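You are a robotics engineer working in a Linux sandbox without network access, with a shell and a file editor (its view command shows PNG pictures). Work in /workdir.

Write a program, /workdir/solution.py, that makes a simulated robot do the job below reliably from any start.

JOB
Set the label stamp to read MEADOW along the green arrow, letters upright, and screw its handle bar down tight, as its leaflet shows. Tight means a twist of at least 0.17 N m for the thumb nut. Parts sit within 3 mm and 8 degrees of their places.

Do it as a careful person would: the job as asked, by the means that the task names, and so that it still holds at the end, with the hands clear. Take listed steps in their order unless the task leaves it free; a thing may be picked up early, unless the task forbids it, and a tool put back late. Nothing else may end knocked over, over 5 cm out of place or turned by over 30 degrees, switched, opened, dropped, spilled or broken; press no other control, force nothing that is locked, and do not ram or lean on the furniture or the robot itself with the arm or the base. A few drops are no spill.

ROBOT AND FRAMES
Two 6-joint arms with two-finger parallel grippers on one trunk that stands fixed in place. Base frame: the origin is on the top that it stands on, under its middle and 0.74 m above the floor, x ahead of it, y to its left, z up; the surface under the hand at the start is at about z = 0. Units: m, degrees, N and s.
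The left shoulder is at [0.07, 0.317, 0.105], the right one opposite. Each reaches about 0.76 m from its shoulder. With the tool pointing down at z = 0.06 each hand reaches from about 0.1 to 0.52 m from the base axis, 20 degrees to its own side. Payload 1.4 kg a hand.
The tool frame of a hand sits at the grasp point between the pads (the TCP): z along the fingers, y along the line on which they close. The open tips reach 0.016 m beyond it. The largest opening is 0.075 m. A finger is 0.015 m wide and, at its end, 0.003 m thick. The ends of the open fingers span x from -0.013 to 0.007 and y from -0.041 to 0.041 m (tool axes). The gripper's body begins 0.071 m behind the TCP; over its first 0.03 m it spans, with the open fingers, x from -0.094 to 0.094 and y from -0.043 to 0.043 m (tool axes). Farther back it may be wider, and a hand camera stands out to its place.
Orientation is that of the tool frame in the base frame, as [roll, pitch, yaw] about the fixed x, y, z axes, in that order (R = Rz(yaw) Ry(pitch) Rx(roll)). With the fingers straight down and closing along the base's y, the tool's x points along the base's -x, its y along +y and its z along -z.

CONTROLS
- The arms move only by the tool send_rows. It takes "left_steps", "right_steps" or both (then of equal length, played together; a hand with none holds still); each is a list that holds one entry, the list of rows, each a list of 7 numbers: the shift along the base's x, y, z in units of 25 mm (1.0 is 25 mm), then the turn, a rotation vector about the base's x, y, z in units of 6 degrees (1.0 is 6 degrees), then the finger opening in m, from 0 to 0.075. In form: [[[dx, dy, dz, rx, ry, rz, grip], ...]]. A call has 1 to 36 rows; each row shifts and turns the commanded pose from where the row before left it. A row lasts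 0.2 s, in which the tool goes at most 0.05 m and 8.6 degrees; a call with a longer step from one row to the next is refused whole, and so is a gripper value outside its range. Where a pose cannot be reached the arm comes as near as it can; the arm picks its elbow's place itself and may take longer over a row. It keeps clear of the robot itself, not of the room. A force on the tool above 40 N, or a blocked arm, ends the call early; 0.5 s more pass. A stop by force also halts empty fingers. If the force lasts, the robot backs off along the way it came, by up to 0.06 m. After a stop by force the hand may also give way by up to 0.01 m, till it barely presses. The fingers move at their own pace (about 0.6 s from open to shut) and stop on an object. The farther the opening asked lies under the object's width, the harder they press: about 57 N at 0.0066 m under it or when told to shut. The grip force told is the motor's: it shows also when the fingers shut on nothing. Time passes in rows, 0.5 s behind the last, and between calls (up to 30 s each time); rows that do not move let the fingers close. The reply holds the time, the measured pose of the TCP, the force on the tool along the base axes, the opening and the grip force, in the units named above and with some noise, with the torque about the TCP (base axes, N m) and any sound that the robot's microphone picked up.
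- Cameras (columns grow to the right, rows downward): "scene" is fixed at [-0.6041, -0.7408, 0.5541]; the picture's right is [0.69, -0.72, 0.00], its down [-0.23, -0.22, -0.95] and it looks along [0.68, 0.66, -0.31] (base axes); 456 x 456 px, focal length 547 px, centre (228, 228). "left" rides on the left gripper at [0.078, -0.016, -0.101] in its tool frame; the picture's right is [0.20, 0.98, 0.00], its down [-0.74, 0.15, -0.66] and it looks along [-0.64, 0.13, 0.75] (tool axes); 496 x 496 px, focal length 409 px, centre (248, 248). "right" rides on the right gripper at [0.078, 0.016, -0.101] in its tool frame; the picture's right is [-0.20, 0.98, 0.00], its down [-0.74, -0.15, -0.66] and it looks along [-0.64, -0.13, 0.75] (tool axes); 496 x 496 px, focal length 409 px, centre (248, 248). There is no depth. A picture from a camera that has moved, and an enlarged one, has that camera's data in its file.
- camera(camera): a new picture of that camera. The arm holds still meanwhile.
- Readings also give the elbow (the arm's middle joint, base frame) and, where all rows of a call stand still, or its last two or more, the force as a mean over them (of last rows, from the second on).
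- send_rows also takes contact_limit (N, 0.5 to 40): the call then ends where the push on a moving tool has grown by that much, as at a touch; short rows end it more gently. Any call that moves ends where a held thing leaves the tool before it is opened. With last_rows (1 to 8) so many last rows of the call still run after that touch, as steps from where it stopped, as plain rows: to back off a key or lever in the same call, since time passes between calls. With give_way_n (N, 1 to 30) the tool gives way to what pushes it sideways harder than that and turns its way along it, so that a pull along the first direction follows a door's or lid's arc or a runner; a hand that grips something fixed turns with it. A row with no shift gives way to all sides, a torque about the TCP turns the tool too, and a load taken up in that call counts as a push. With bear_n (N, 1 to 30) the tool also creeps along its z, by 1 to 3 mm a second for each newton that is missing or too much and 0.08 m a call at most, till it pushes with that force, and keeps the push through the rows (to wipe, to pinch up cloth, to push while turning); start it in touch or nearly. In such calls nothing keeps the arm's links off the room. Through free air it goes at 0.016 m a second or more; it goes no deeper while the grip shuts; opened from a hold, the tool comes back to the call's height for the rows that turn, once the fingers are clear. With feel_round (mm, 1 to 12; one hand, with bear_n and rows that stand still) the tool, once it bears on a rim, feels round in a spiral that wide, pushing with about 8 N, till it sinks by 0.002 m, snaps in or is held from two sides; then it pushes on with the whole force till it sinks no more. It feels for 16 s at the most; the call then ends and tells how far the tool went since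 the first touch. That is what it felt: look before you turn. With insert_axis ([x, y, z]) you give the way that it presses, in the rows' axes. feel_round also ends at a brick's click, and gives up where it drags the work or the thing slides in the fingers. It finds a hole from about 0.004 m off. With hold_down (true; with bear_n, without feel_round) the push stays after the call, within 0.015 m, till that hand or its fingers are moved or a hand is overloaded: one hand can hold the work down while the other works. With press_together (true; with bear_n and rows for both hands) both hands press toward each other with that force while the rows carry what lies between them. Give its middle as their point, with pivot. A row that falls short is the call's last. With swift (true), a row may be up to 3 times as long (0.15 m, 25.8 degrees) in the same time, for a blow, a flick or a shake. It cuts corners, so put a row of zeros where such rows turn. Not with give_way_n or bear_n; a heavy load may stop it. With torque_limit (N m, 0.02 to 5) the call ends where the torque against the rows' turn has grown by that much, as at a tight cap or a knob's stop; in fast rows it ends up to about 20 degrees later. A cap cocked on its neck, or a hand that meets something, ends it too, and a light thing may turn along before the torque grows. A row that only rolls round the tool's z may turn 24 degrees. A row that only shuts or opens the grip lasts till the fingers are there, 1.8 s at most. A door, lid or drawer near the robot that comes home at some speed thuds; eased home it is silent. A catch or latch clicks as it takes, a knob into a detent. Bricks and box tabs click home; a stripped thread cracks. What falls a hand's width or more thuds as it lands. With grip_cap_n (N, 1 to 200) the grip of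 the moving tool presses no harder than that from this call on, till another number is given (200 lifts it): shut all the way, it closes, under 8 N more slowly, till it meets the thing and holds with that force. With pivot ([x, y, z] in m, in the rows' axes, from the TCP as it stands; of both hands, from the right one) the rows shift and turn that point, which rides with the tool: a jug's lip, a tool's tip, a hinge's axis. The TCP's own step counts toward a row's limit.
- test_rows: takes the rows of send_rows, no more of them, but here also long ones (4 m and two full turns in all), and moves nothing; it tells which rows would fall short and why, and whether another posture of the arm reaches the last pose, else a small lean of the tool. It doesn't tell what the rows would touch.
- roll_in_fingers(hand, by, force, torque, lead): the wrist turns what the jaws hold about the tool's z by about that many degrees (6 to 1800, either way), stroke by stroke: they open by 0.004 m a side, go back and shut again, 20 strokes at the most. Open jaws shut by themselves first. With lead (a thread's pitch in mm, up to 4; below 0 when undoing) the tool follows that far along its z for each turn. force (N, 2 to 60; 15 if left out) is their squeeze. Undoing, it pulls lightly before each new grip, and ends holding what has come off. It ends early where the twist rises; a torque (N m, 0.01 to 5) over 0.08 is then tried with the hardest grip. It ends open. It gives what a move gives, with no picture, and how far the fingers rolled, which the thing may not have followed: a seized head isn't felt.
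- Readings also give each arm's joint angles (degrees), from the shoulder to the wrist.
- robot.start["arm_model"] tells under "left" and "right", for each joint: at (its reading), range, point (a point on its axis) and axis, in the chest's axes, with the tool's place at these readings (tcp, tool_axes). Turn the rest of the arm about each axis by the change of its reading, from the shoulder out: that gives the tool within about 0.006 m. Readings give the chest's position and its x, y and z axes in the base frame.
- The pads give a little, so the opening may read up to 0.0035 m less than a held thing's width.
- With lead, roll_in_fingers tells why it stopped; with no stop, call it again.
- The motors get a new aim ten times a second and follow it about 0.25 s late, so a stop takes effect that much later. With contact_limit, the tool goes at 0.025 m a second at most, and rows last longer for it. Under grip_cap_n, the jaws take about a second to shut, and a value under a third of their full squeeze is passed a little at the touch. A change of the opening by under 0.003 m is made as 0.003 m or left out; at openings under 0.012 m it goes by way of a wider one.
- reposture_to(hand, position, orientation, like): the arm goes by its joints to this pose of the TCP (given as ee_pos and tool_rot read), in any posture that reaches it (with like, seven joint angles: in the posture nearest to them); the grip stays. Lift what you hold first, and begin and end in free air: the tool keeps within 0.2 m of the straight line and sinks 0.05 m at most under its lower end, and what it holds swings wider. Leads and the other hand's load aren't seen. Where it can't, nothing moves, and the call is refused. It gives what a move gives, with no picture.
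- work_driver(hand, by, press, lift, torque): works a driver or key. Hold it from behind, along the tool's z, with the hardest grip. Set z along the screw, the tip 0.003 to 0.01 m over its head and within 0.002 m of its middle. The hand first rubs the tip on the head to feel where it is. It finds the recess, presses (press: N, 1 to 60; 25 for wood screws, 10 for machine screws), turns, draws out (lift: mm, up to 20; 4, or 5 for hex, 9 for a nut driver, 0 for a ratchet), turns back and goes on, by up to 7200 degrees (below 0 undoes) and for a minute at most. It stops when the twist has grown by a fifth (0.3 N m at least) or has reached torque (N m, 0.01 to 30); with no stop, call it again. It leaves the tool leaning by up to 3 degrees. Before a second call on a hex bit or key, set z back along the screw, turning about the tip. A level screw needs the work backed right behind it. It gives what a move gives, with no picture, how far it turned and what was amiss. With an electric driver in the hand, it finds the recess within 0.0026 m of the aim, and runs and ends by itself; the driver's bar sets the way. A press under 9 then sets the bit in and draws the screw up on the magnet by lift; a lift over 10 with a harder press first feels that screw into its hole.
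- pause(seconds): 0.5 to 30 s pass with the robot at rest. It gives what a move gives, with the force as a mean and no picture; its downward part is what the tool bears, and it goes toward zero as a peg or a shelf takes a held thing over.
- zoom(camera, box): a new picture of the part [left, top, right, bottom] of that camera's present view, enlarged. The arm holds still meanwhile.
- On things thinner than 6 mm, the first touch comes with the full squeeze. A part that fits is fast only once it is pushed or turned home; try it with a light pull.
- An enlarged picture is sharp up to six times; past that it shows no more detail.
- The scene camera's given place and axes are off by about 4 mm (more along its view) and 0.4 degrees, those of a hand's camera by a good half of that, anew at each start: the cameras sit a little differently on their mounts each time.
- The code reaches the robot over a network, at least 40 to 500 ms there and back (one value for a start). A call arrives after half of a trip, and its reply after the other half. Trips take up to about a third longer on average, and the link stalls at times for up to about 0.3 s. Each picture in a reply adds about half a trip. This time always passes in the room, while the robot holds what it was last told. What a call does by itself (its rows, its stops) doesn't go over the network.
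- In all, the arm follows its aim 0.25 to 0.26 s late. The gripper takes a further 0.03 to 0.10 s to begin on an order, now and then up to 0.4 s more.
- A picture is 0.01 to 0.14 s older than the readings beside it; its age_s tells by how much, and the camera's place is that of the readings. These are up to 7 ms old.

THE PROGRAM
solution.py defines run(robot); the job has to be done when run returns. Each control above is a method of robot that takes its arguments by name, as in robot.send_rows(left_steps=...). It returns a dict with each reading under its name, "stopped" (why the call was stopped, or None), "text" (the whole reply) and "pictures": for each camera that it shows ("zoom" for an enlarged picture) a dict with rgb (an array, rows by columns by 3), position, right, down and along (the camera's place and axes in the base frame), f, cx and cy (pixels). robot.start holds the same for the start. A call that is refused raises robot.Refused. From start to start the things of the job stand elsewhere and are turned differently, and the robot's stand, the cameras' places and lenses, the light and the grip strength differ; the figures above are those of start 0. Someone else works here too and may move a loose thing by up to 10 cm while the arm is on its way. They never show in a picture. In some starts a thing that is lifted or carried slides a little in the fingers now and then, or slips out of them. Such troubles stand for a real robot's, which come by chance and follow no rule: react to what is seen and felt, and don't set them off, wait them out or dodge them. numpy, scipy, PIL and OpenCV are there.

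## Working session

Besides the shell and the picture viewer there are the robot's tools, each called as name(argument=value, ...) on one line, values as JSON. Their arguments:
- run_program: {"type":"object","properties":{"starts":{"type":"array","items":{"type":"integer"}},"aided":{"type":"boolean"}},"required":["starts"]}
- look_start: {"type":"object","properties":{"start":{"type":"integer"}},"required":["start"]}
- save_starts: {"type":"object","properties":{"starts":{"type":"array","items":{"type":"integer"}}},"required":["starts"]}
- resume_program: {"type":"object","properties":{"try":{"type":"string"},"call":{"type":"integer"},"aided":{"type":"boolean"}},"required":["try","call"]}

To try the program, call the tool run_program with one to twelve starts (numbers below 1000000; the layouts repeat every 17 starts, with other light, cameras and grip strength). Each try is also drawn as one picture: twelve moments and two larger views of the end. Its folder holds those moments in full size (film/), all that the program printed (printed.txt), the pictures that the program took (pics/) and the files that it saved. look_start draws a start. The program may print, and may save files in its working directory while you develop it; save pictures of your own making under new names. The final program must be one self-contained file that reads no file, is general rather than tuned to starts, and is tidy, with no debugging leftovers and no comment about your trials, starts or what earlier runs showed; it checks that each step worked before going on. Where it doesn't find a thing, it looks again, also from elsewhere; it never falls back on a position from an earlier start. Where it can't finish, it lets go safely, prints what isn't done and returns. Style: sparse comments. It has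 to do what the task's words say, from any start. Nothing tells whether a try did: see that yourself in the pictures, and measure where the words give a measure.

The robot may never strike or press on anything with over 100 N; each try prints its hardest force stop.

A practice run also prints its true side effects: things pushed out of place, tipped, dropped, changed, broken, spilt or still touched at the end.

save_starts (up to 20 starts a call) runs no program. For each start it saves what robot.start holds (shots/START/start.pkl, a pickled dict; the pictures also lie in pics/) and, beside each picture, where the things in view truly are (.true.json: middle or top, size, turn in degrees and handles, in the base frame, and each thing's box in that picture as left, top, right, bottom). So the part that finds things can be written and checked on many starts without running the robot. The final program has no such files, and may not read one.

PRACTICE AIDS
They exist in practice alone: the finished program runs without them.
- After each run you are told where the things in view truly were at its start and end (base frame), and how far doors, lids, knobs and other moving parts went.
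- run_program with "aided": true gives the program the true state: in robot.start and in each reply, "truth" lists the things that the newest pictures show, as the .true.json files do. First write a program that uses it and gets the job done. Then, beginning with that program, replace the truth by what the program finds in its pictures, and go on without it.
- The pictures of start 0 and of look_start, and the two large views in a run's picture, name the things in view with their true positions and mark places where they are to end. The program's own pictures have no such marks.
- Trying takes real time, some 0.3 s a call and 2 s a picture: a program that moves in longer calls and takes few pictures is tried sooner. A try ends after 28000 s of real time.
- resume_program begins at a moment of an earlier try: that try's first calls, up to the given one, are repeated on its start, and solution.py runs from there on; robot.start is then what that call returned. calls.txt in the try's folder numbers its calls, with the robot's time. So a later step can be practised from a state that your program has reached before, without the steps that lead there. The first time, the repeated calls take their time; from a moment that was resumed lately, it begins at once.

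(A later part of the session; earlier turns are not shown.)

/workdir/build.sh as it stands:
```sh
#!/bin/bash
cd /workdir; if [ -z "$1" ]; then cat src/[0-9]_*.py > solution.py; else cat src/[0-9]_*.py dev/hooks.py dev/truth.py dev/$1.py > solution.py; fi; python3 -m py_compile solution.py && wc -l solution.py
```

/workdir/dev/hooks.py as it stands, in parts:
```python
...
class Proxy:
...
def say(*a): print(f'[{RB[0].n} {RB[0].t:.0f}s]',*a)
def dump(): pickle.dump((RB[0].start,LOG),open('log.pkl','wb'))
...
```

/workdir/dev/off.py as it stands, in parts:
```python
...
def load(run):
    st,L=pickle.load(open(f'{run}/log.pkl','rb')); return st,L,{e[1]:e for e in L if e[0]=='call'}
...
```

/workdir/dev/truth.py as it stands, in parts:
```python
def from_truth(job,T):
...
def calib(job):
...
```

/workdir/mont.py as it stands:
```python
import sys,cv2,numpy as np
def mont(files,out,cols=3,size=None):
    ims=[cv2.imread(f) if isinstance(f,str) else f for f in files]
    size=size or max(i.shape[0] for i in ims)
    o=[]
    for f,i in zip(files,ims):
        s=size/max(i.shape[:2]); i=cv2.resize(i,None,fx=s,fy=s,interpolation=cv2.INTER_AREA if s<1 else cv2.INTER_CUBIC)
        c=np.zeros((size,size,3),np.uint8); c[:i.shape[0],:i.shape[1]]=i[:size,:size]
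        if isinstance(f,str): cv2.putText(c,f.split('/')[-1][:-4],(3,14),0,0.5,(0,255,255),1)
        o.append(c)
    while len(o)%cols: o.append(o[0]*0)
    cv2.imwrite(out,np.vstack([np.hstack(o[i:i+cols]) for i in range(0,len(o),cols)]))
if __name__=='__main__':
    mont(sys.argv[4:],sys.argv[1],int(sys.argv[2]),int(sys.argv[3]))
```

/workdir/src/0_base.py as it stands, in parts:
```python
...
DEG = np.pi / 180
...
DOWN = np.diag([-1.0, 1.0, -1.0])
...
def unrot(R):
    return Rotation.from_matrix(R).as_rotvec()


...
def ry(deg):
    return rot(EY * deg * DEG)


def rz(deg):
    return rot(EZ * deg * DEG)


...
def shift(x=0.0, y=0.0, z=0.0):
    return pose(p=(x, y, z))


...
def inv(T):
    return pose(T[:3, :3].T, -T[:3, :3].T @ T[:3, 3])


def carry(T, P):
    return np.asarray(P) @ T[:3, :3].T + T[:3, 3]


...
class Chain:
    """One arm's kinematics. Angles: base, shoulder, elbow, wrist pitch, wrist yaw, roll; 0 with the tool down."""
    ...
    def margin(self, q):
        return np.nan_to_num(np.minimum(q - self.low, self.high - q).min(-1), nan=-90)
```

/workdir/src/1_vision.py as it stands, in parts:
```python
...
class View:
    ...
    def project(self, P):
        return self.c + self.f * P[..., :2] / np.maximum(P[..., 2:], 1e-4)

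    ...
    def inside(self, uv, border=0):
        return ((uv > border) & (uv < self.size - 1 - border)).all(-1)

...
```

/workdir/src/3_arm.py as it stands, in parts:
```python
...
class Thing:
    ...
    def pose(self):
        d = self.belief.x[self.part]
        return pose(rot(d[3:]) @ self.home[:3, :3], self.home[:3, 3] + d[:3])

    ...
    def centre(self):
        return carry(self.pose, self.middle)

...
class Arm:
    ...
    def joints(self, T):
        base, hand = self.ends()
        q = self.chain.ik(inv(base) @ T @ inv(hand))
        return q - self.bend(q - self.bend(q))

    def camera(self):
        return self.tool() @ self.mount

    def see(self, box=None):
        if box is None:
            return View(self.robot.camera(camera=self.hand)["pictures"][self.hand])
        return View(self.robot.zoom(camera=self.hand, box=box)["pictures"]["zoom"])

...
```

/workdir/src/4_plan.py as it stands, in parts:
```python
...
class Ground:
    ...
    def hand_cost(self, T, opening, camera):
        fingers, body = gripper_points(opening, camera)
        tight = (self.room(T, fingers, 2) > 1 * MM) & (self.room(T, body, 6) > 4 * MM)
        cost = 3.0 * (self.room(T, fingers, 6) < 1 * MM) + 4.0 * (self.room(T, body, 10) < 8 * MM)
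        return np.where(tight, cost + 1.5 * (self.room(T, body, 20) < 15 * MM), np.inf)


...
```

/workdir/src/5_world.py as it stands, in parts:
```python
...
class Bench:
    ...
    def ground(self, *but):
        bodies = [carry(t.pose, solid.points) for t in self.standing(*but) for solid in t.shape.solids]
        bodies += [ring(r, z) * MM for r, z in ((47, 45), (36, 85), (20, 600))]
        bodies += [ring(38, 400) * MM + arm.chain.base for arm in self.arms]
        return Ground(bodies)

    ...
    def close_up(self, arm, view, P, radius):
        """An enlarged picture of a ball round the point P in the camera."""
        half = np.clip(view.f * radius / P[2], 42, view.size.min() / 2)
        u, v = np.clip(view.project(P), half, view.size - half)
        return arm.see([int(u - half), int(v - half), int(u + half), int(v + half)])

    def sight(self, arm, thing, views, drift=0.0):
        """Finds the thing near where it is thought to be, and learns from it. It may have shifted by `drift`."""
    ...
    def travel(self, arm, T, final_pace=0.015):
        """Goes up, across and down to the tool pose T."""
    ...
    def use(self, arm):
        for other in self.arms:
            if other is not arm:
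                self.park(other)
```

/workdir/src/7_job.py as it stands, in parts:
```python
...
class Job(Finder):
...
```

```bash
cd /workdir && head -48 runs/011_start2/printed.txt | cut -c1-260; python3 - <<'E'
exec(open('dev/off.py').read())
st=pickle.load(open('shots/2/start.pkl','rb'))
K=Chain(st,'right'); print(K.points*1000,K.tcp*1000,K.low,K.high); print(st['arm_model']['right'])
E
```

```text
[1 249s] reaim [-0.09 -0.01  0.12 -0.09  0.11  0.09]
[2 249s] [ 38.73  10.6   11.59 -26.45   2.24  96.92] [([0.352, -0.126, 0.071], -151.0)]
[3 252s] q [ 23.64  13.76   8.28 -25.53   2.44 -78.67] lag [ 15.09  -3.16   3.31  -0.92  -0.2  -21.33] p [0.3498, -0.1184, 0.0866] F [1.5, -0.8, 2.0] T [0.05, -0.11, 0.02] w 0.024 27.9  []
[4 252s] [([0.352, -0.125, 0.07], 14.0)]
[5 255s] q [ 38.14  11.5   11.02 -26.     1.95  93.95] lag [ 0.59 -0.9   0.57 -0.45  0.29  6.05] p [0.3507, -0.1203, 0.0841] F [2.4, 0.7, -0.8] T [0.03, 0.0, 0.02] w 0.0318 0.0  []
[6 257s] q [ 38.28  11.35  11.6  -26.37   2.    99.51] lag [ 0.45 -0.75 -0.01 -0.08  0.24  0.49] p [0.3522, -0.1172, 0.0826] F [2.7, 1.0, 0.0] T [0.01, -0.01, -0.08] w 0.0238 11.7  []
[7 260s] q [ 24.    14.26   8.52 -25.58   2.88 -79.13] lag [ 14.73  -3.66   3.07  -0.87  -0.65 -20.87] p [0.3474, -0.1157, 0.0832] F [2.9, 0.1, 0.3] T [0.08, -0.1, 0.04] w 0.0238 11.4  []
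[8 260s] [([0.352, -0.125, 0.069], 180.0)]
[9 264s] q [ 38.15  11.46  11.03 -26.06   1.87  94.14] lag [ 0.58 -0.86  0.56 -0.39  0.37  5.86] p [0.3511, -0.1202, 0.0844] F [2.5, 0.9, 1.5] T [-0.01, -0.02, 0.0] w 0.0318 0.0  []
[10 265s] q [ 38.23  11.31  11.41 -26.17   1.8   99.48] lag [ 0.5  -0.71  0.18 -0.28  0.44  0.52] p [0.3528, -0.1179, 0.0838] F [1.9, 0.4, 1.2] T [-0.08, 0.11, -0.03] w 0.0243 14.1  []
[11 269s] q [ 24.18  14.25   8.33 -25.41   2.85 -79.81] lag [ 14.55  -3.65   3.26  -1.04  -0.62 -20.19] p [0.3475, -0.1145, 0.0841] F [2.1, 1.3, 1.2] T [-0.01, -0.01, 0.04] w 0.0242 11.3  []
[12 269s] [([0.352, -0.126, 0.069], -4.0)]
[13 272s] q [ 38.27  11.5   11.29 -26.11   1.7   96.65] lag [ 0.46 -0.9   0.31 -0.34  0.54  3.35] p [0.3516, -0.1193, 0.0832] F [2.6, 1.9, -0.2] T [0.0, 0.01, -0.02] w 0.0322 0.0  []
[14 274s] q [ 38.4   11.41  11.65 -26.41   1.78  99.41] lag [ 0.33 -0.81 -0.06 -0.04  0.46  0.59] p [0.3521, -0.1172, 0.0822] F [2.9, 1.1, 0.3] T [-0.02, 0.02, -0.04] w 0.0243 13.4  []
[15 277s] q [ 24.    14.43   8.43 -25.45   3.02 -79.63] lag [ 14.73  -3.83   3.16  -1.    -0.78 -20.37] p [0.3474, -0.1152, 0.0828] F [1.6, -0.1, 0.7] T [0.03, -0.04, 0.02] w 0.0242 11.8  []
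[16 277s] [([0.352, -0.125, 0.068], 177.0)]
[17 281s] q [ 38.07  11.42  11.09 -26.09   1.77  94.12] lag [ 0.66 -0.82  0.5  -0.36  0.47  5.88] p [0.3514, -0.1209, 0.0844] F [2.0, 0.9, 1.7] T [-0.03, -0.04, -0.01] w 0.032 0.1  []
[18 283s] q [ 38.17  11.39  11.24 -26.09   1.71  99.64] lag [ 0.56 -0.79  0.35 -0.36  0.53  0.36] p [0.3536, -0.118, 0.0842] F [2.8, 0.0, 0.9] T [-0.01, 0.06, -0.02] w 0.0243 11.0  []
[19 286s] q [ 24.1   14.17   8.36 -25.49   3.12 -79.16] lag [ 14.63  -3.57   3.23  -0.96  -0.88 -20.84] p [0.3472, -0.1144, 0.0846] F [1.3, 0.3, 1.9] T [0.07, -0.09, 0.03] w 0.0245 12.3  []
[20 286s] [([0.353, -0.126, 0.068], -16.0)]
[21 290s] q [ 38.26  11.37  11.3  -26.16   1.65  94.05] lag [ 0.47 -0.77  0.29 -0.29  0.58  5.95] p [0.3504, -0.1207, 0.0838] F [1.9, 1.5, 1.1] T [-0.01, -0.02, -0.03] w 0.0325 0.1  []
[22 291s] q [ 38.23  11.41  11.32 -26.1    1.69  99.58] lag [ 0.5  -0.81  0.27 -0.35  0.55  0.42] p [0.3531, -0.118, 0.0837] F [2.7, 0.2, 1.1] T [-0.04, 0.06, -0.01] w 0.0243 11.8  []
[23 295s] q [ 24.1   14.3    8.26 -25.43   3.01 -78.94] lag [ 14.63  -3.7    3.34  -1.02  -0.78 -21.06] p [0.3474, -0.1147, 0.0842] F [1.0, 1.9, 1.7] T [0.0, -0.1, 0.03] w 0.0243 10.9  []
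[24 295s] [([0.353, -0.126, 0.067], 160.0)]
[25 298s] q [ 38.19  11.48  11.23 -26.11   1.64  93.92] lag [ 0.54 -0.88  0.36 -0.35  0.6   6.08] p [0.3506, -0.1211, 0.0835] F [2.1, 0.5, 0.3] T [-0.03, -0.01, 0.01] w 0.0323 0.0  []
[26 300s] q [ 38.16  11.43  11.35 -26.14   1.69  99.66] lag [ 0.57 -0.83  0.24 -0.32  0.54  0.34] p [0.3534, -0.1183, 0.0835] F [2.8, 1.0, -0.1] T [-0.02, 0.04, -0.04] w 0.0242 10.0  []
[27 303s] q [ 24.05  14.08   8.64 -25.76   3.23 -79.22] lag [ 14.68  -3.48   2.96  -0.69  -1.   -20.78] p [0.3471, -0.1144, 0.084] F [1.6, -0.2, 2.3] T [0.0, -0.03, 0.01] w 0.024 9.5  []
[28 303s] [([0.352, -0.126, 0.067], -28.0)]
[29 307s] q [ 38.25  11.59  10.92 -25.95   1.53  96.87] lag [ 0.48 -0.99  0.67 -0.5   0.71  3.13] p [0.3529, -0.119, 0.0845] F [1.8, 0.9, 0.1] T [-0.05, 0.02, -0.01] w 0.032 0.0  []
[30 308s] q [ 38.22  11.64  11.09 -25.91   1.65  99.6 ] lag [ 0.51 -1.04  0.5  -0.55  0.58  0.4 ] p [0.3534, -0.118, 0.0834] F [2.5, 0.0, 1.6] T [0.03, -0.01, -0.06] w 0.024 12.2  []
[31 312s] q [ 23.96  14.03   8.55 -25.54   3.1  -81.11] lag [ 14.77  -3.43   3.04  -0.92  -0.86 -18.89] p [0.3483, -0.1146, 0.0846] F [0.6, 0.8, 1.2] T [0.05, -0.09, 0.03] w 0.0238 11.1  []
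[32 312s] [([0.353, -0.126, 0.066], 152.0)]
[33 315s] q [ 38.22  11.35  11.21 -26.16   1.46  94.  ] lag [ 0.51 -0.75  0.39 -0.29  0.78  6.  ] p [0.3512, -0.1211, 0.0845] F [2.0, 1.4, 0.8] T [-0.01, -0.03, 0.04] w 0.0318 0.0  []
[34 317s] q [ 38.32  11.26  11.36 -26.1    1.61  99.6 ] lag [ 0.41 -0.66  0.23 -0.35  0.63  0.4 ] p [0.3529, -0.1178, 0.0844] F [2.7, 1.1, 1.2] T [-0.04, 0.05, -0.06] w 0.0238 11.3  []
[35 320s] q [ 24.01  14.23   8.22 -25.42   3.03 -78.96] lag [ 14.72  -3.63   3.37  -1.03  -0.79 -21.04] p [0.3478, -0.115, 0.0848] F [0.8, 0.8, 2.0] T [0.05, -0.1, 0.03] w 0.0238 12.0  []
[36 320s] [([0.353, -0.126, 0.066], -28.0)]
[37 324s] q [ 38.3   11.25  11.39 -26.36   1.45  93.72] lag [ 0.43 -0.65  0.2  -0.09  0.79  6.28] p [0.3508, -0.1209, 0.0842] F [1.8, 1.9, 1.3] T [-0.02, -0.02, 0.01] w 0.0318 0.0  []
[38 325s] q [ 38.29  11.12  11.81 -26.63   1.53  99.43] lag [ 0.44 -0.52 -0.22  0.18  0.71  0.57] p [0.3531, -0.1182, 0.0833] F [2.9, -0.9, -0.3] T [-0.01, 0.02, -0.06] w 0.024 13.0  []
[39 329s] q [ 24.03  14.37   8.27 -25.1    3.29 -81.78] lag [ 14.7   -3.77   3.32  -1.35  -1.05 -18.22] p [0.3477, -0.1137, 0.0841] F [1.7, 1.2, 1.0] T [0.06, -0.1, 0.03] w 0.0238 11.8  []
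[40 329s] [([0.352, -0.125, 0.065], 152.0)]
[41 333s] q [ 38.08  11.26  11.42 -26.35   1.87  94.1 ] lag [ 0.65 -0.66  0.18 -0.1   0.36  5.9 ] p [0.3508, -0.1209, 0.0838] F [1.8, 1.4, 1.0] T [0.01, 0.01, 0.02] w 0.0318 0.0  []
[42 335s] q [ 38.25  11.15  11.55 -26.34   1.83  99.56] lag [ 0.48 -0.55  0.04 -0.11  0.4   0.44] p [0.3528, -0.1176, 0.0841] F [2.4, 1.5, 0.5] T [-0.03, 0.08, -0.08] w 0.0245 12.3  []
[43 338s] q [ 23.97  14.04   8.5  -25.55   2.99 -79.62] lag [ 14.76  -3.44   3.09  -0.9   -0.76 -20.38] p [0.3477, -0.1153, 0.0846] F [1.1, -0.4, 1.9] T [0.04, -0.06, 0.01] w 0.0243 11.3  []
[44 338s] [([0.352, -0.126, 0.065], -41.0)]
[45 342s] q [ 38.13  11.28  11.19 -26.05   1.76  94.06] lag [ 0.6  -0.68  0.4  -0.4   0.47  5.94] p [0.3507, -0.121, 0.0847] F [2.2, 1.1, 1.0] T [-0.03, 0.0, 0.02] w 0.0323 0.0  []
[46 343s] q [ 38.2   11.27  11.39 -26.11   1.8   99.51] lag [ 0.53 -0.67  0.2  -0.34  0.44  0.49] p [0.3528, -0.1181, 0.0841] F [3.3, 0.9, 0.6] T [-0.01, 0.03, -0.03] w 0.024 9.9  []
[47 346s] STOPPED send_rows stopped in row 7 (right hand): the torque grew by the amount asked; the commanded pose is now the measured one
[47 346s] q [ 29.01  21.13  -1.58 -23.18   2.64 -15.31] lag [  9.72 -10.53  13.17  -3.27  -0.4  -84.69] p [0.3471, -0.1188, 0.0839] F [-0.6, 0.8, -1.1] T [-0.07, 0.0, -0.05] w 0.0243 11.6  []
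[[  60.   -300.     64.  ]
 [  80.   -300.    104.9 ]
 [  80.02 -300.    368.91]
 [ 325.02 -300.    428.95]
 [ 324.99 -300.    354.98]
 [ 324.99 -300.    354.98]] [ 281.03 -300.    188.61] [-148.  -88.  -88. -178.  -88. -118.] [173. 118.  85.  -2.  88. 118.]
{'at': [0.53, 25.94, 0.0, 73.76, 81.54, 89.18, 0.87], 'range': [[-148.0, 173.0], [-88.0, 118.0], [0.0, 0.0], [2.0, 175.0], [-88.0, 88.0], [2.0, 178.0], [-118.0, 118.0]], 'point': [[0.06, -0.3, -0.0409], [0.08, -0.2998, 0.0], [0.08, -0.2998, 0.0], [0.1955, -0.2987, 0.2374], [0.4471, -0.2964, 0.2553], [0.485, -0.2961, 0.1805], [0.4447, -0.2959, 0.146]], 'axis': [[0.0, 0.0, 1.0], [-0.0093, 1.0, 0.0], [0.0, 0.0, 0.0], [-0.0093, 1.0, 0.0], [-0.0093, 1.0, 0.0], [-0.9997, -0.0093, 0.0217], [-0.0218, 0.0141, -0.9997]], 'slides': [False, False, False, False, False, False, False], 'tcp': [0.3979, -0.2938, 0.016], 'tool_axes': [[-0.9997, 0.006, 0.0219], [0.0063, 0.9999, 0.014], [-0.0218, 0.0141, -0.9997]]}
```

```bash
cd /workdir && cat > dev/x3.py <<'E'
def run(robot):
    robot=Proxy(robot); h='right'
    def nut():
        robot.camera(camera=h); return [(t['centre'],t['yaw']) for t in robot.truth if t['name']=='thumb nut' and t['centre'][1]<0]
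    R=Rotation.from_euler('xyz',robot.start[h+'_tool_rot'],degrees=True).as_matrix(); z=R[:,2]; S=[0]
    def go(d,g,still=3,**o):
        n=int(abs(d)/8)+1; S[0]+=d
        r=robot.send_rows(right_steps=[[[0,0,0,*(z*d/n/6).tolist(),g]]*n+[[0,0,0,0,0,0,g]]*still],**o)
        Q=Rotation.from_euler('xyz',r[h+'_tool_rot'],degrees=True).as_matrix()
        say('cmd',S[0],'got',round(unrot(Q@R.T)@z/DEG,1),'F',r[h+'_contact_force'],'T',r[h+'_wrist_torque'],'w',r[h+'_grip_width'],r[h+'_grasp_force'],[l for l in r['text'].split('\n') if not l.startswith(('left_','right_','chest','t:','right joints'))])
        return r
    try:
        say(nut())
        go(0,.032); go(-90,.032)
        for F in (10,20,35,57):
            go(0,.032); go(0,0,grip_cap_n=F); say('GRIP',F)
            for k in range(12):
                go(2.5,0)
                if k%3==2: say(nut())
            go(-8,0); say(nut())
    except Exception: print(traceback.format_exc())
E
./build.sh x3; tail -5 runs/011_start2/calls.txt
```

```text
1208 solution.py
174 341.5 s send_rows
175 343.1 s send_rows
176 345.9 s send_rows
177 346.2 s camera
178 347.4 s reposture_to
```

resume_program(try="011_start2", call=176, aided=true)

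```text
start 2: the program ran to its end; ended at 465 s after 83 calls; force stops 0; side effects: none; picture: runs/012_start2/film.png
truly, at the start (base frame, m): letter block middle [0.205, 0.003, 0.017], turned 96.0 degrees; letter block middle [0.46, 0.027, 0.017], turned 151.0 degrees; letter block middle [0.236, -0.105, 0.017], turned -167.0 degrees; letter block middle [0.426, 0.115, 0.017], turned -166.0 degrees; letter block middle [0.448, 0.171, 0.017], turned -62.0 degrees; letter block middle [0.257, 0.024, 0.017], turned 179.0 degrees; handle bar middle [0.268, -0.411, 0.032], turned 102.0 degrees; thumb nut middle [0.278, -0.226, 0.007], turned 141.0 degrees; thumb nut middle [0.485, -0.295, 0.007], turned 165.0 degrees; letter holder middle [0.337, 0.205, 0.009], turned -90.0 degrees; stamp frame middle [0.352, -0.04, 0.044], turned -90.0 degrees; stamp leaflet middle [0.615, -0.042, 0.133], turned -88.0 degrees; toy lantern middle [0.242, -0.611, 0.049], turned -90.0 degrees
truly, at the end (base frame, m): letter block middle [0.205, 0.003, 0.017], turned 96.0 degrees; letter block middle [0.46, 0.027, 0.017], turned 151.0 degrees; letter block middle [0.236, -0.105, 0.017], turned -167.0 degrees; letter block middle [0.257, 0.024, 0.017], turned 179.0 degrees; handle bar middle [0.353, -0.04, 0.077], turned -90.0 degrees; thumb nut middle [0.352, 0.046, 0.07], turned -15.0 degrees; thumb nut middle [0.353, -0.124, 0.064], turned -172.0 degrees; stamp frame middle [0.353, -0.039, 0.044], turned -90.0 degrees; stamp leaflet middle [0.615, -0.042, 0.133], turned -88.0 degrees; charcoal carton middle [0.237, 0.765, 0.01], turned -96.0 degrees; moss tin middle [0.157, 0.765, 0.01], turned -70.0 degrees; coir tablet middle [0.317, 0.77, 0.01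], turned -90.0 degrees; letter holder middle [0.337, 0.205, 0.009], turned -90.0 degrees; plant feed carton middle [0.392, 0.765, 0.01], turned -82.0 degrees
e
[52 424s] cmd -31.0 got -35.0 F [-0.8, -0.2, -0.5] T [0.0, -0.02, 0.03] w 0.0 45.8 ['stopped in row 4 (right hand): the held thing left the tool; the commanded pose is now the measured one']
[53 424s] [([0.353, -0.124, 0.064], -172.0)]
[54 426s] cmd -28.5 got -33.2 F [-0.8, -0.5, -0.1] T [0.01, 0.04, 0.06] w 0.0 45.9 []
[55 428s] cmd -26.0 got -31.1 F [-2.0, -0.2, -0.3] T [0.0, -0.06, 0.01] w 0.0 46.1 []
[56 429s] cmd -23.5 got -28.6 F [-1.6, -0.6, -1.1] T [0.0, -0.04, 0.01] w 0.0 46.3 []
[57 429s] [([0.353, -0.124, 0.064], -172.0)]
[58 431s] cmd -21.0 got -26.0 F [-1.9, -0.7, -0.9] T [-0.03, -0.05, 0.02] w 0.0 45.9 []
[59 433s] cmd -18.5 got -23.5 F [-0.8, -0.3, -0.7] T [-0.03, 0.0, 0.02] w 0.0 45.6 []
[60 435s] cmd -16.0 got -21.0 F [-1.0, 0.7, -0.8] T [-0.02, 0.0, 0.04] w 0.0 45.5 []
[61 435s] [([0.353, -0.124, 0.064], -172.0)]
[62 437s] cmd -24.0 got -27.1 F [-1.2, -0.7, -0.1] T [-0.01, 0.0, -0.05] w 0.0 45.7 []
[63 437s] [([0.353, -0.124, 0.064], -172.0)]
[64 439s] cmd -24.0 got -27.2 F [-3.3, -2.4, -1.9] T [-0.02, -0.06, -0.03] w 0.032 0.1 []
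[65 441s] cmd -24.0 got -27.4 F [-1.6, -1.8, -1.8] T [-0.02, -0.01, 0.0] w 0.0 45.7 []
[65 441s] GRIP 57
[66 443s] cmd -21.5 got -26.3 F [-1.6, -0.8, -0.5] T [0.0, -0.02, 0.01] w 0.0 47.0 []
[67 444s] cmd -19.0 got -24.0 F [-1.3, -0.9, -0.9] T [0.01, 0.0, 0.03] w 0.0 46.4 []
[68 446s] cmd -16.5 got -21.5 F [-2.6, -1.4, -0.8] T [-0.02, 0.0, 0.0] w 0.0 45.8 []
[69 446s] [([0.353, -0.124, 0.064], -172.0)]
[70 448s] cmd -14.0 got -19.0 F [-2.6, -1.7, -0.7] T [-0.02, 0.05, 0.01] w 0.0 45.4 []
[71 450s] cmd -11.5 got -16.5 F [-3.4, -1.4, -1.4] T [0.02, -0.03, 0.0] w 0.0 46.1 []
[72 451s] cmd -9.0 got -13.9 F [-1.3, 0.0, -0.2] T [-0.04, -0.04, 0.01] w 0.0 46.9 []
[73 451s] [([0.353, -0.124, 0.064], -172.0)]
[74 453s] cmd -6.5 got -11.9 F [-1.9, -0.9, -0.9] T [-0.02, 0.0, 0.02] w 0.0 46.4 []
[75 455s] cmd -4.0 got -9.3 F [-1.6, -1.0, 0.0] T [0.02, -0.04, 0.0] w 0.0 46.1 []
[76 456s] cmd -1.5 got -6.8 F [-2.8, -1.8, -1.0] T [-0.02, 0.01, 0.03] w 0.0 46.1 []
[77 456s] [([0.353, -0.124, 0.064], -172.0)]
[78 459s] cmd 1.0 got -4.1 F [-1.8, 0.3, -0.1] T [-0.06, 0.02, 0.02] w 0.0 46.2 []
[79 460s] cmd 3.5 got -1.6 F [-1.3, -0.9, -0.7] T [-0.06, 0.01, 0.01] w 0.0 45.6 []
[80 462s] cmd 6.0 got 0.9 F [-2.5, -1.1, -0.6] T [0.01, -0.06, 0.02] w 0.0 45.7 []
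[81 462s] [([0.353, -0.124, 0.064], -172.0)]
[82 464s] cmd -2.0 got -5.1 F [-1.4, -1.4, -0.4] T [0.01, 0.01, -0.05] w 0.0 46.6 []
[83 464s] [([0.353, -0.124, 0.064], -172.0)]
```

```bash
cd /workdir && cut -c1-200 runs/012_start2/printed.txt
```

```text
[1 0s] [([0.353, -0.125, 0.065], -157.0)]
[2 348s] cmd 0 got -2.4 F [0.3, 0.5, 0.9] T [-0.01, 0.04, -0.02] w 0.0322 0.0 []
[3 352s] cmd -90 got -91.9 F [2.7, 1.9, -0.2] T [0.01, 0.03, 0.02] w 0.0322 0.1 []
[4 354s] cmd -90 got -91.9 F [3.0, 2.0, 0.1] T [0.0, 0.02, -0.08] w 0.0322 0.0 []
[5 356s] cmd -90 got -92.5 F [2.7, 0.3, -0.4] T [0.02, 0.11, -0.02] w 0.0242 12.2 []
[5 356s] GRIP 10
[6 358s] cmd -87.5 got -92.2 F [2.0, 0.0, 0.2] T [0.03, 0.01, 0.09] w 0.0242 11.8 []
[7 359s] cmd -85.0 got -89.8 F [1.4, -0.7, -0.9] T [-0.03, 0.02, 0.15] w 0.0243 12.6 []
[8 361s] cmd -82.5 got -87.6 F [0.9, -1.1, -0.1] T [-0.04, 0.01, 0.19] w 0.0243 12.6 []
[9 361s] [([0.351, -0.125, 0.065], -161.0)]
[10 363s] cmd -80.0 got -85.2 F [-1.0, -1.6, -0.5] T [-0.04, -0.03, 0.17] w 0.0243 12.5 []
[11 365s] cmd -77.5 got -83.0 F [-1.6, -2.3, 0.0] T [-0.05, -0.03, 0.16] w 0.0243 13.0 []
[12 366s] cmd -75.0 got -80.1 F [-1.9, -2.4, 0.2] T [-0.06, -0.06, 0.12] w 0.0245 13.8 []
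[13 366s] [([0.351, -0.124, 0.066], -164.0)]
[14 368s] cmd -72.5 got -77.8 F [-0.4, -3.6, -4.0] T [-0.05, -0.03, 0.14] w 0.0245 13.5 []
[15 370s] cmd -70.0 got -75.0 F [-1.1, -3.1, -2.8] T [-0.05, -0.05, 0.16] w 0.0243 12.5 []
[16 372s] cmd -67.5 got -72.7 F [-1.3, -2.3, -3.8] T [-0.03, -0.05, 0.13] w 0.0243 13.0 []
[17 372s] [([0.351, -0.124, 0.066], -165.0)]
[18 374s] cmd -65.0 got -69.8 F [-1.2, -2.6, -3.6] T [-0.02, -0.05, 0.08] w 0.0242 11.4 []
[19 375s] cmd -62.5 got -67.1 F [-2.2, -2.2, -3.1] T [-0.05, -0.03, 0.07] w 0.024 10.5 []
[20 377s] cmd -60.0 got -64.6 F [-1.6, -2.2, -3.0] T [0.0, -0.02, 0.06] w 0.024 10.0 []
[21 377s] [([0.351, -0.124, 0.068], -165.0)]
[22 379s] cmd -68.0 got -69.5 F [-0.2, 0.4, -1.2] T [-0.03, 0.0, -0.14] w 0.024 11.0 []
[23 379s] [([0.352, -0.124, 0.068], -161.0)]
[24 381s] cmd -68.0 got -70.3 F [0.8, 0.0, 0.3] T [0.0, -0.01, -0.02] w 0.032 0.0 []
[25 384s] cmd -68.0 got -70.4 F [0.9, -0.2, -0.3] T [0.0, -0.04, -0.07] w 0.0238 15.5 []
[25 384s] GRIP 20
[26 385s] cmd -65.5 got -69.8 F [0.4, -1.4, 0.3] T [0.0, 0.05, 0.07] w 0.0238 16.0 []
[27 387s] cmd -63.0 got -67.8 F [0.8, -0.9, -0.5] T [-0.02, -0.01, 0.08] w 0.0237 17.8 []
[28 389s] cmd -60.5 got -65.6 F [-0.1, -2.9, -0.5] T [-0.01, -0.01, 0.11] w 0.0237 17.4 []
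[29 389s] [([0.351, -0.124, 0.065], -162.0)]
[30 391s] cmd -58.0 got -63.3 F [-1.4, -2.8, 0.5] T [-0.01, -0.01, 0.17] w 0.0237 17.9 []
[31 393s] cmd -55.5 got -61.1 F [-2.8, -3.4, -0.2] T [0.0, -0.04, 0.16] w 0.0237 17.4 []
[32 394s] cmd -53.0 got -58.6 F [-1.2, -2.7, 0.6] T [-0.02, -0.01, 0.17] w 0.0237 18.2 []
[33 394s] [([0.351, -0.124, 0.065], -166.0)]
[34 396s] cmd -50.5 got -56.0 F [-1.8, -2.7, -0.4] T [-0.02, -0.04, 0.19] w 0.0237 18.2 []
[35 398s] cmd -48.0 got -54.0 F [-2.5, -2.6, -0.3] T [-0.08, -0.05, 0.21] w 0.0237 16.9 []
[36 400s] cmd -45.5 got -51.2 F [-2.1, -3.0, -0.7] T [0.01, -0.05, 0.21] w 0.0237 17.5 []
[37 400s] [([0.351, -0.124, 0.064], -170.0)]
[38 402s] cmd -43.0 got -48.9 F [-1.9, -1.7, -0.2] T [-0.03, -0.03, 0.22] w 0.0238 18.7 []
[39 403s] cmd -40.5 got -46.0 F [-1.6, -2.7, 0.2] T [-0.03, -0.07, 0.18] w 0.0238 18.6 []
[40 405s] cmd -38.0 got -43.3 F [-3.4, -2.6, 0.3] T [-0.03, 0.0, 0.19] w 0.0238 17.6 []
[41 405s] [([0.351, -0.125, 0.064], -171.0)]
[42 407s] cmd -46.0 got -47.8 F [-0.9, 0.2, 0.3] T [0.04, 0.04, -0.09] w 0.0235 16.6 []
[43 407s] [([0.353, -0.124, 0.064], -171.0)]
[44 410s] cmd -46.0 got -48.5 F [-0.9, -1.7, -0.2] T [0.02, -0.02, -0.04] w 0.0325 0.1 []
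[45 412s] cmd -46.0 got -48.7 F [-0.8, -1.6, 0.5] T [-0.01, -0.03, -0.03] w 0.023 32.9 []
[45 412s] GRIP 35
[46 414s] cmd -43.5 got -48.3 F [-1.8, -2.0, 0.5] T [0.0, -0.07, 0.12] w 0.023 33.7 []
[47 415s] cmd -41.0 got -46.8 F [-0.4, -2.4, 0.7] T [0.03, 0.0, 0.23] w 0.023 33.3 []
[48 417s] cmd -38.5 got -42.7 F [-3.0, -2.4, 0.2] T [0.04, -0.06, 0.0] w 0.0221 32.2 []
[49 417s] [([0.352, -0.125, 0.064], -172.0)]
[50 420s] cmd -36.0 got -40.5 F [-2.4, -2.7, 0.4] T [-0.01, -0.01, 0.04] w 0.0211 34.1 []
[51 422s] cmd -33.5 got -38.5 F [-3.7, -2.5, 0.7] T [-0.05, -0.09, 0.16] w 0.021 33.4 []
[52 424s] STOPPED send_rows stopped in row 4 (right hand): the held thing left the tool; the commanded pose is now the measured one
[52 424s] cmd -31.0 got -35.0 F [-0.8, -0.2, -0.5] T [0.0, -0.02, 0.03] w 0.0 45.8 ['stopped in row 4 (right hand): the held thing left the tool; the commanded pose is now the measured one']
[53 424s] [([0.353, -0.124, 0.064], -172.0)]
[54 426s] cmd -28.5 got -33.2 F [-0.8, -0.5, -0.1] T [0.01, 0.04, 0.06] w 0.0 45.9 []
[55 428s] cmd -26.0 got -31.1 F [-2.0, -0.2, -0.3] T [0.0, -0.06, 0.01] w 0.0 46.1 []
[56 429s] cmd -23.5 got -28.6 F [-1.6, -0.6, -1.1] T [0.0, -0.04, 0.01] w 0.0 46.3 []
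[57 429s] [([0.353, -0.124, 0.064], -172.0)]
[58 431s] cmd -21.0 got -26.0 F [-1.9, -0.7, -0.9] T [-0.03, -0.05, 0.02] w 0.0 45.9 []
[59 433s] cmd -18.5 got -23.5 F [-0.8, -0.3, -0.7] T [-0.03, 0.0, 0.02] w 0.0 45.6 []
[60 435s] cmd -16.0 got -21.0 F [-1.0, 0.7, -0.8] T [-0.02, 0.0, 0.04] w 0.0 45.5 []
[61 435s] [([0.353, -0.124, 0.064], -172.0)]
[62 437s] cmd -24.0 got -27.1 F [-1.2, -0.7, -0.1] T [-0.01, 0.0, -0.05] w 0.0 45.7 []
[63 437s] [([0.353, -0.124, 0.064], -172.0)]
[64 439s] cmd -24.0 got -27.2 F [-3.3, -2.4, -1.9] T [-0.02, -0.06, -0.03] w 0.032 0.1 []
[65 441s] cmd -24.0 got -27.4 F [-1.6, -1.8, -1.8] T [-0.02, -0.01, 0.0] w 0.0 45.7 []
[65 441s] GRIP 57
[66 443s] cmd -21.5 got -26.3 F [-1.6, -0.8, -0.5] T [0.0, -0.02, 0.01] w 0.0 47.0 []
[67 444s] cmd -19.0 got -24.0 F [-1.3, -0.9, -0.9] T [0.01, 0.0, 0.03] w 0.0 46.4 []
[68 446s] cmd -16.5 got -21.5 F [-2.6, -1.4, -0.8] T [-0.02, 0.0, 0.0] w 0.0 45.8 []
[69 446s] [([0.353, -0.124, 0.064], -172.0)]
[70 448s] cmd -14.0 got -19.0 F [-2.6, -1.7, -0.7] T [-0.02, 0.05, 0.01] w 0.0 45.4 []
[71 450s] cmd -11.5 got -16.5 F [-3.4, -1.4, -1.4] T [0.02, -0.03, 0.0] w 0.0 46.1 []
[72 451s] cmd -9.0 got -13.9 F [-1.3, 0.0, -0.2] T [-0.04, -0.04, 0.01] w 0.0 46.9 []
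[73 451s] [([0.353, -0.124, 0.064], -172.0)]
[74 453s] cmd -6.5 got -11.9 F [-1.9, -0.9, -0.9] T [-0.02, 0.0, 0.02] w 0.0 46.4 []
[75 455s] cmd -4.0 got -9.3 F [-1.6, -1.0, 0.0] T [0.02, -0.04, 0.0] w 0.0 46.1 []
[76 456s] cmd -1.5 got -6.8 F [-2.8, -1.8, -1.0] T [-0.02, 0.01, 0.03] w 0.0 46.1 []
[77 456s] [([0.353, -0.124, 0.064], -172.0)]
[78 459s] cmd 1.0 got -4.1 F [-1.8, 0.3, -0.1] T [-0.06, 0.02, 0.02] w 0.0 46.2 []
[79 460s] cmd 3.5 got -1.6 F [-1.3, -0.9, -0.7] T [-0.06, 0.01, 0.01] w 0.0 45.6 []
[80 462s] cmd 6.0 got 0.9 F [-2.5, -1.1, -0.6] T [0.01, -0.06, 0.02] w 0.0 45.7 []
[81 462s] [([0.353, -0.124, 0.064], -172.0)]
[82 464s] cmd -2.0 got -5.1 F [-1.4, -1.4, -0.4] T [0.01, 0.01, -0.05] w 0.0 46.6 []
[83 464s] [([0.353, -0.124, 0.064], -172.0)]
```

```bash
cd /workdir && cat > dev/x4.py <<'E'
def run(robot):
    robot=Proxy(robot); job=Job(robot)
    try:
        from_truth(job,robot.start['truth']); calib(job)
        rng=np.random.default_rng(1)
        for arm in job.arms:
            job.use(arm)
            for t in (*job.parts,job.frame):
                if t.kind in('block','nut') and (t.centre[1]>0)!=(arm.side>0): continue
                done=0
                for k in range(60):
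                    big=t.radius>.05
                    off=rng.uniform(-.06,.06) if t.kind=='frame' else 0
                    h=rng.uniform(0,360)
                    p=carry(t.pose,t.middle+[off,0,0]); p[2]=0.115 if t.kind!='bar' else 0.1
                    R=rz(h)@ry(-rng.uniform(-15,20))@DOWN
                    T=pose(R,p); C=T@arm.mount; d=C[:3,2]+C[:3,1]*-.25; hit=C[:3,3]+d*(carry(t.pose,t.middle)[2]-C[2,3])/d[2]
                    T=shift(*(p-hit)[:2])@T
                    if arm.chain.margin(arm.joints(T))<5 or np.isinf(job.ground().hand_cost(T[None],.075,arm.mount[:3,3])[0]): continue
                    try: job.travel(arm,T)
                    except Setback: continue
                    v=arm.see()
                    if not job.sight(arm,t,[v],0.01): break
                    X=inv(arm.camera())@t.pose
                    for P in ([t.middle] if not big else [[-.08,0,.015],[0,0,.03 if t.kind=='bar' else 0],[.08,0,.015]]):
                        c=carry(X,P)
                        if v.inside(v.project(c),10): job.close_up(arm,v,c,0.028 if not big else 0.045)
                    done+=1
                    if done>=(3 if t.kind=='nut' else 4): break
    except Exception: print(traceback.format_exc())
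    dump()
E
./build.sh x4
```

```text
1218 solution.py
```

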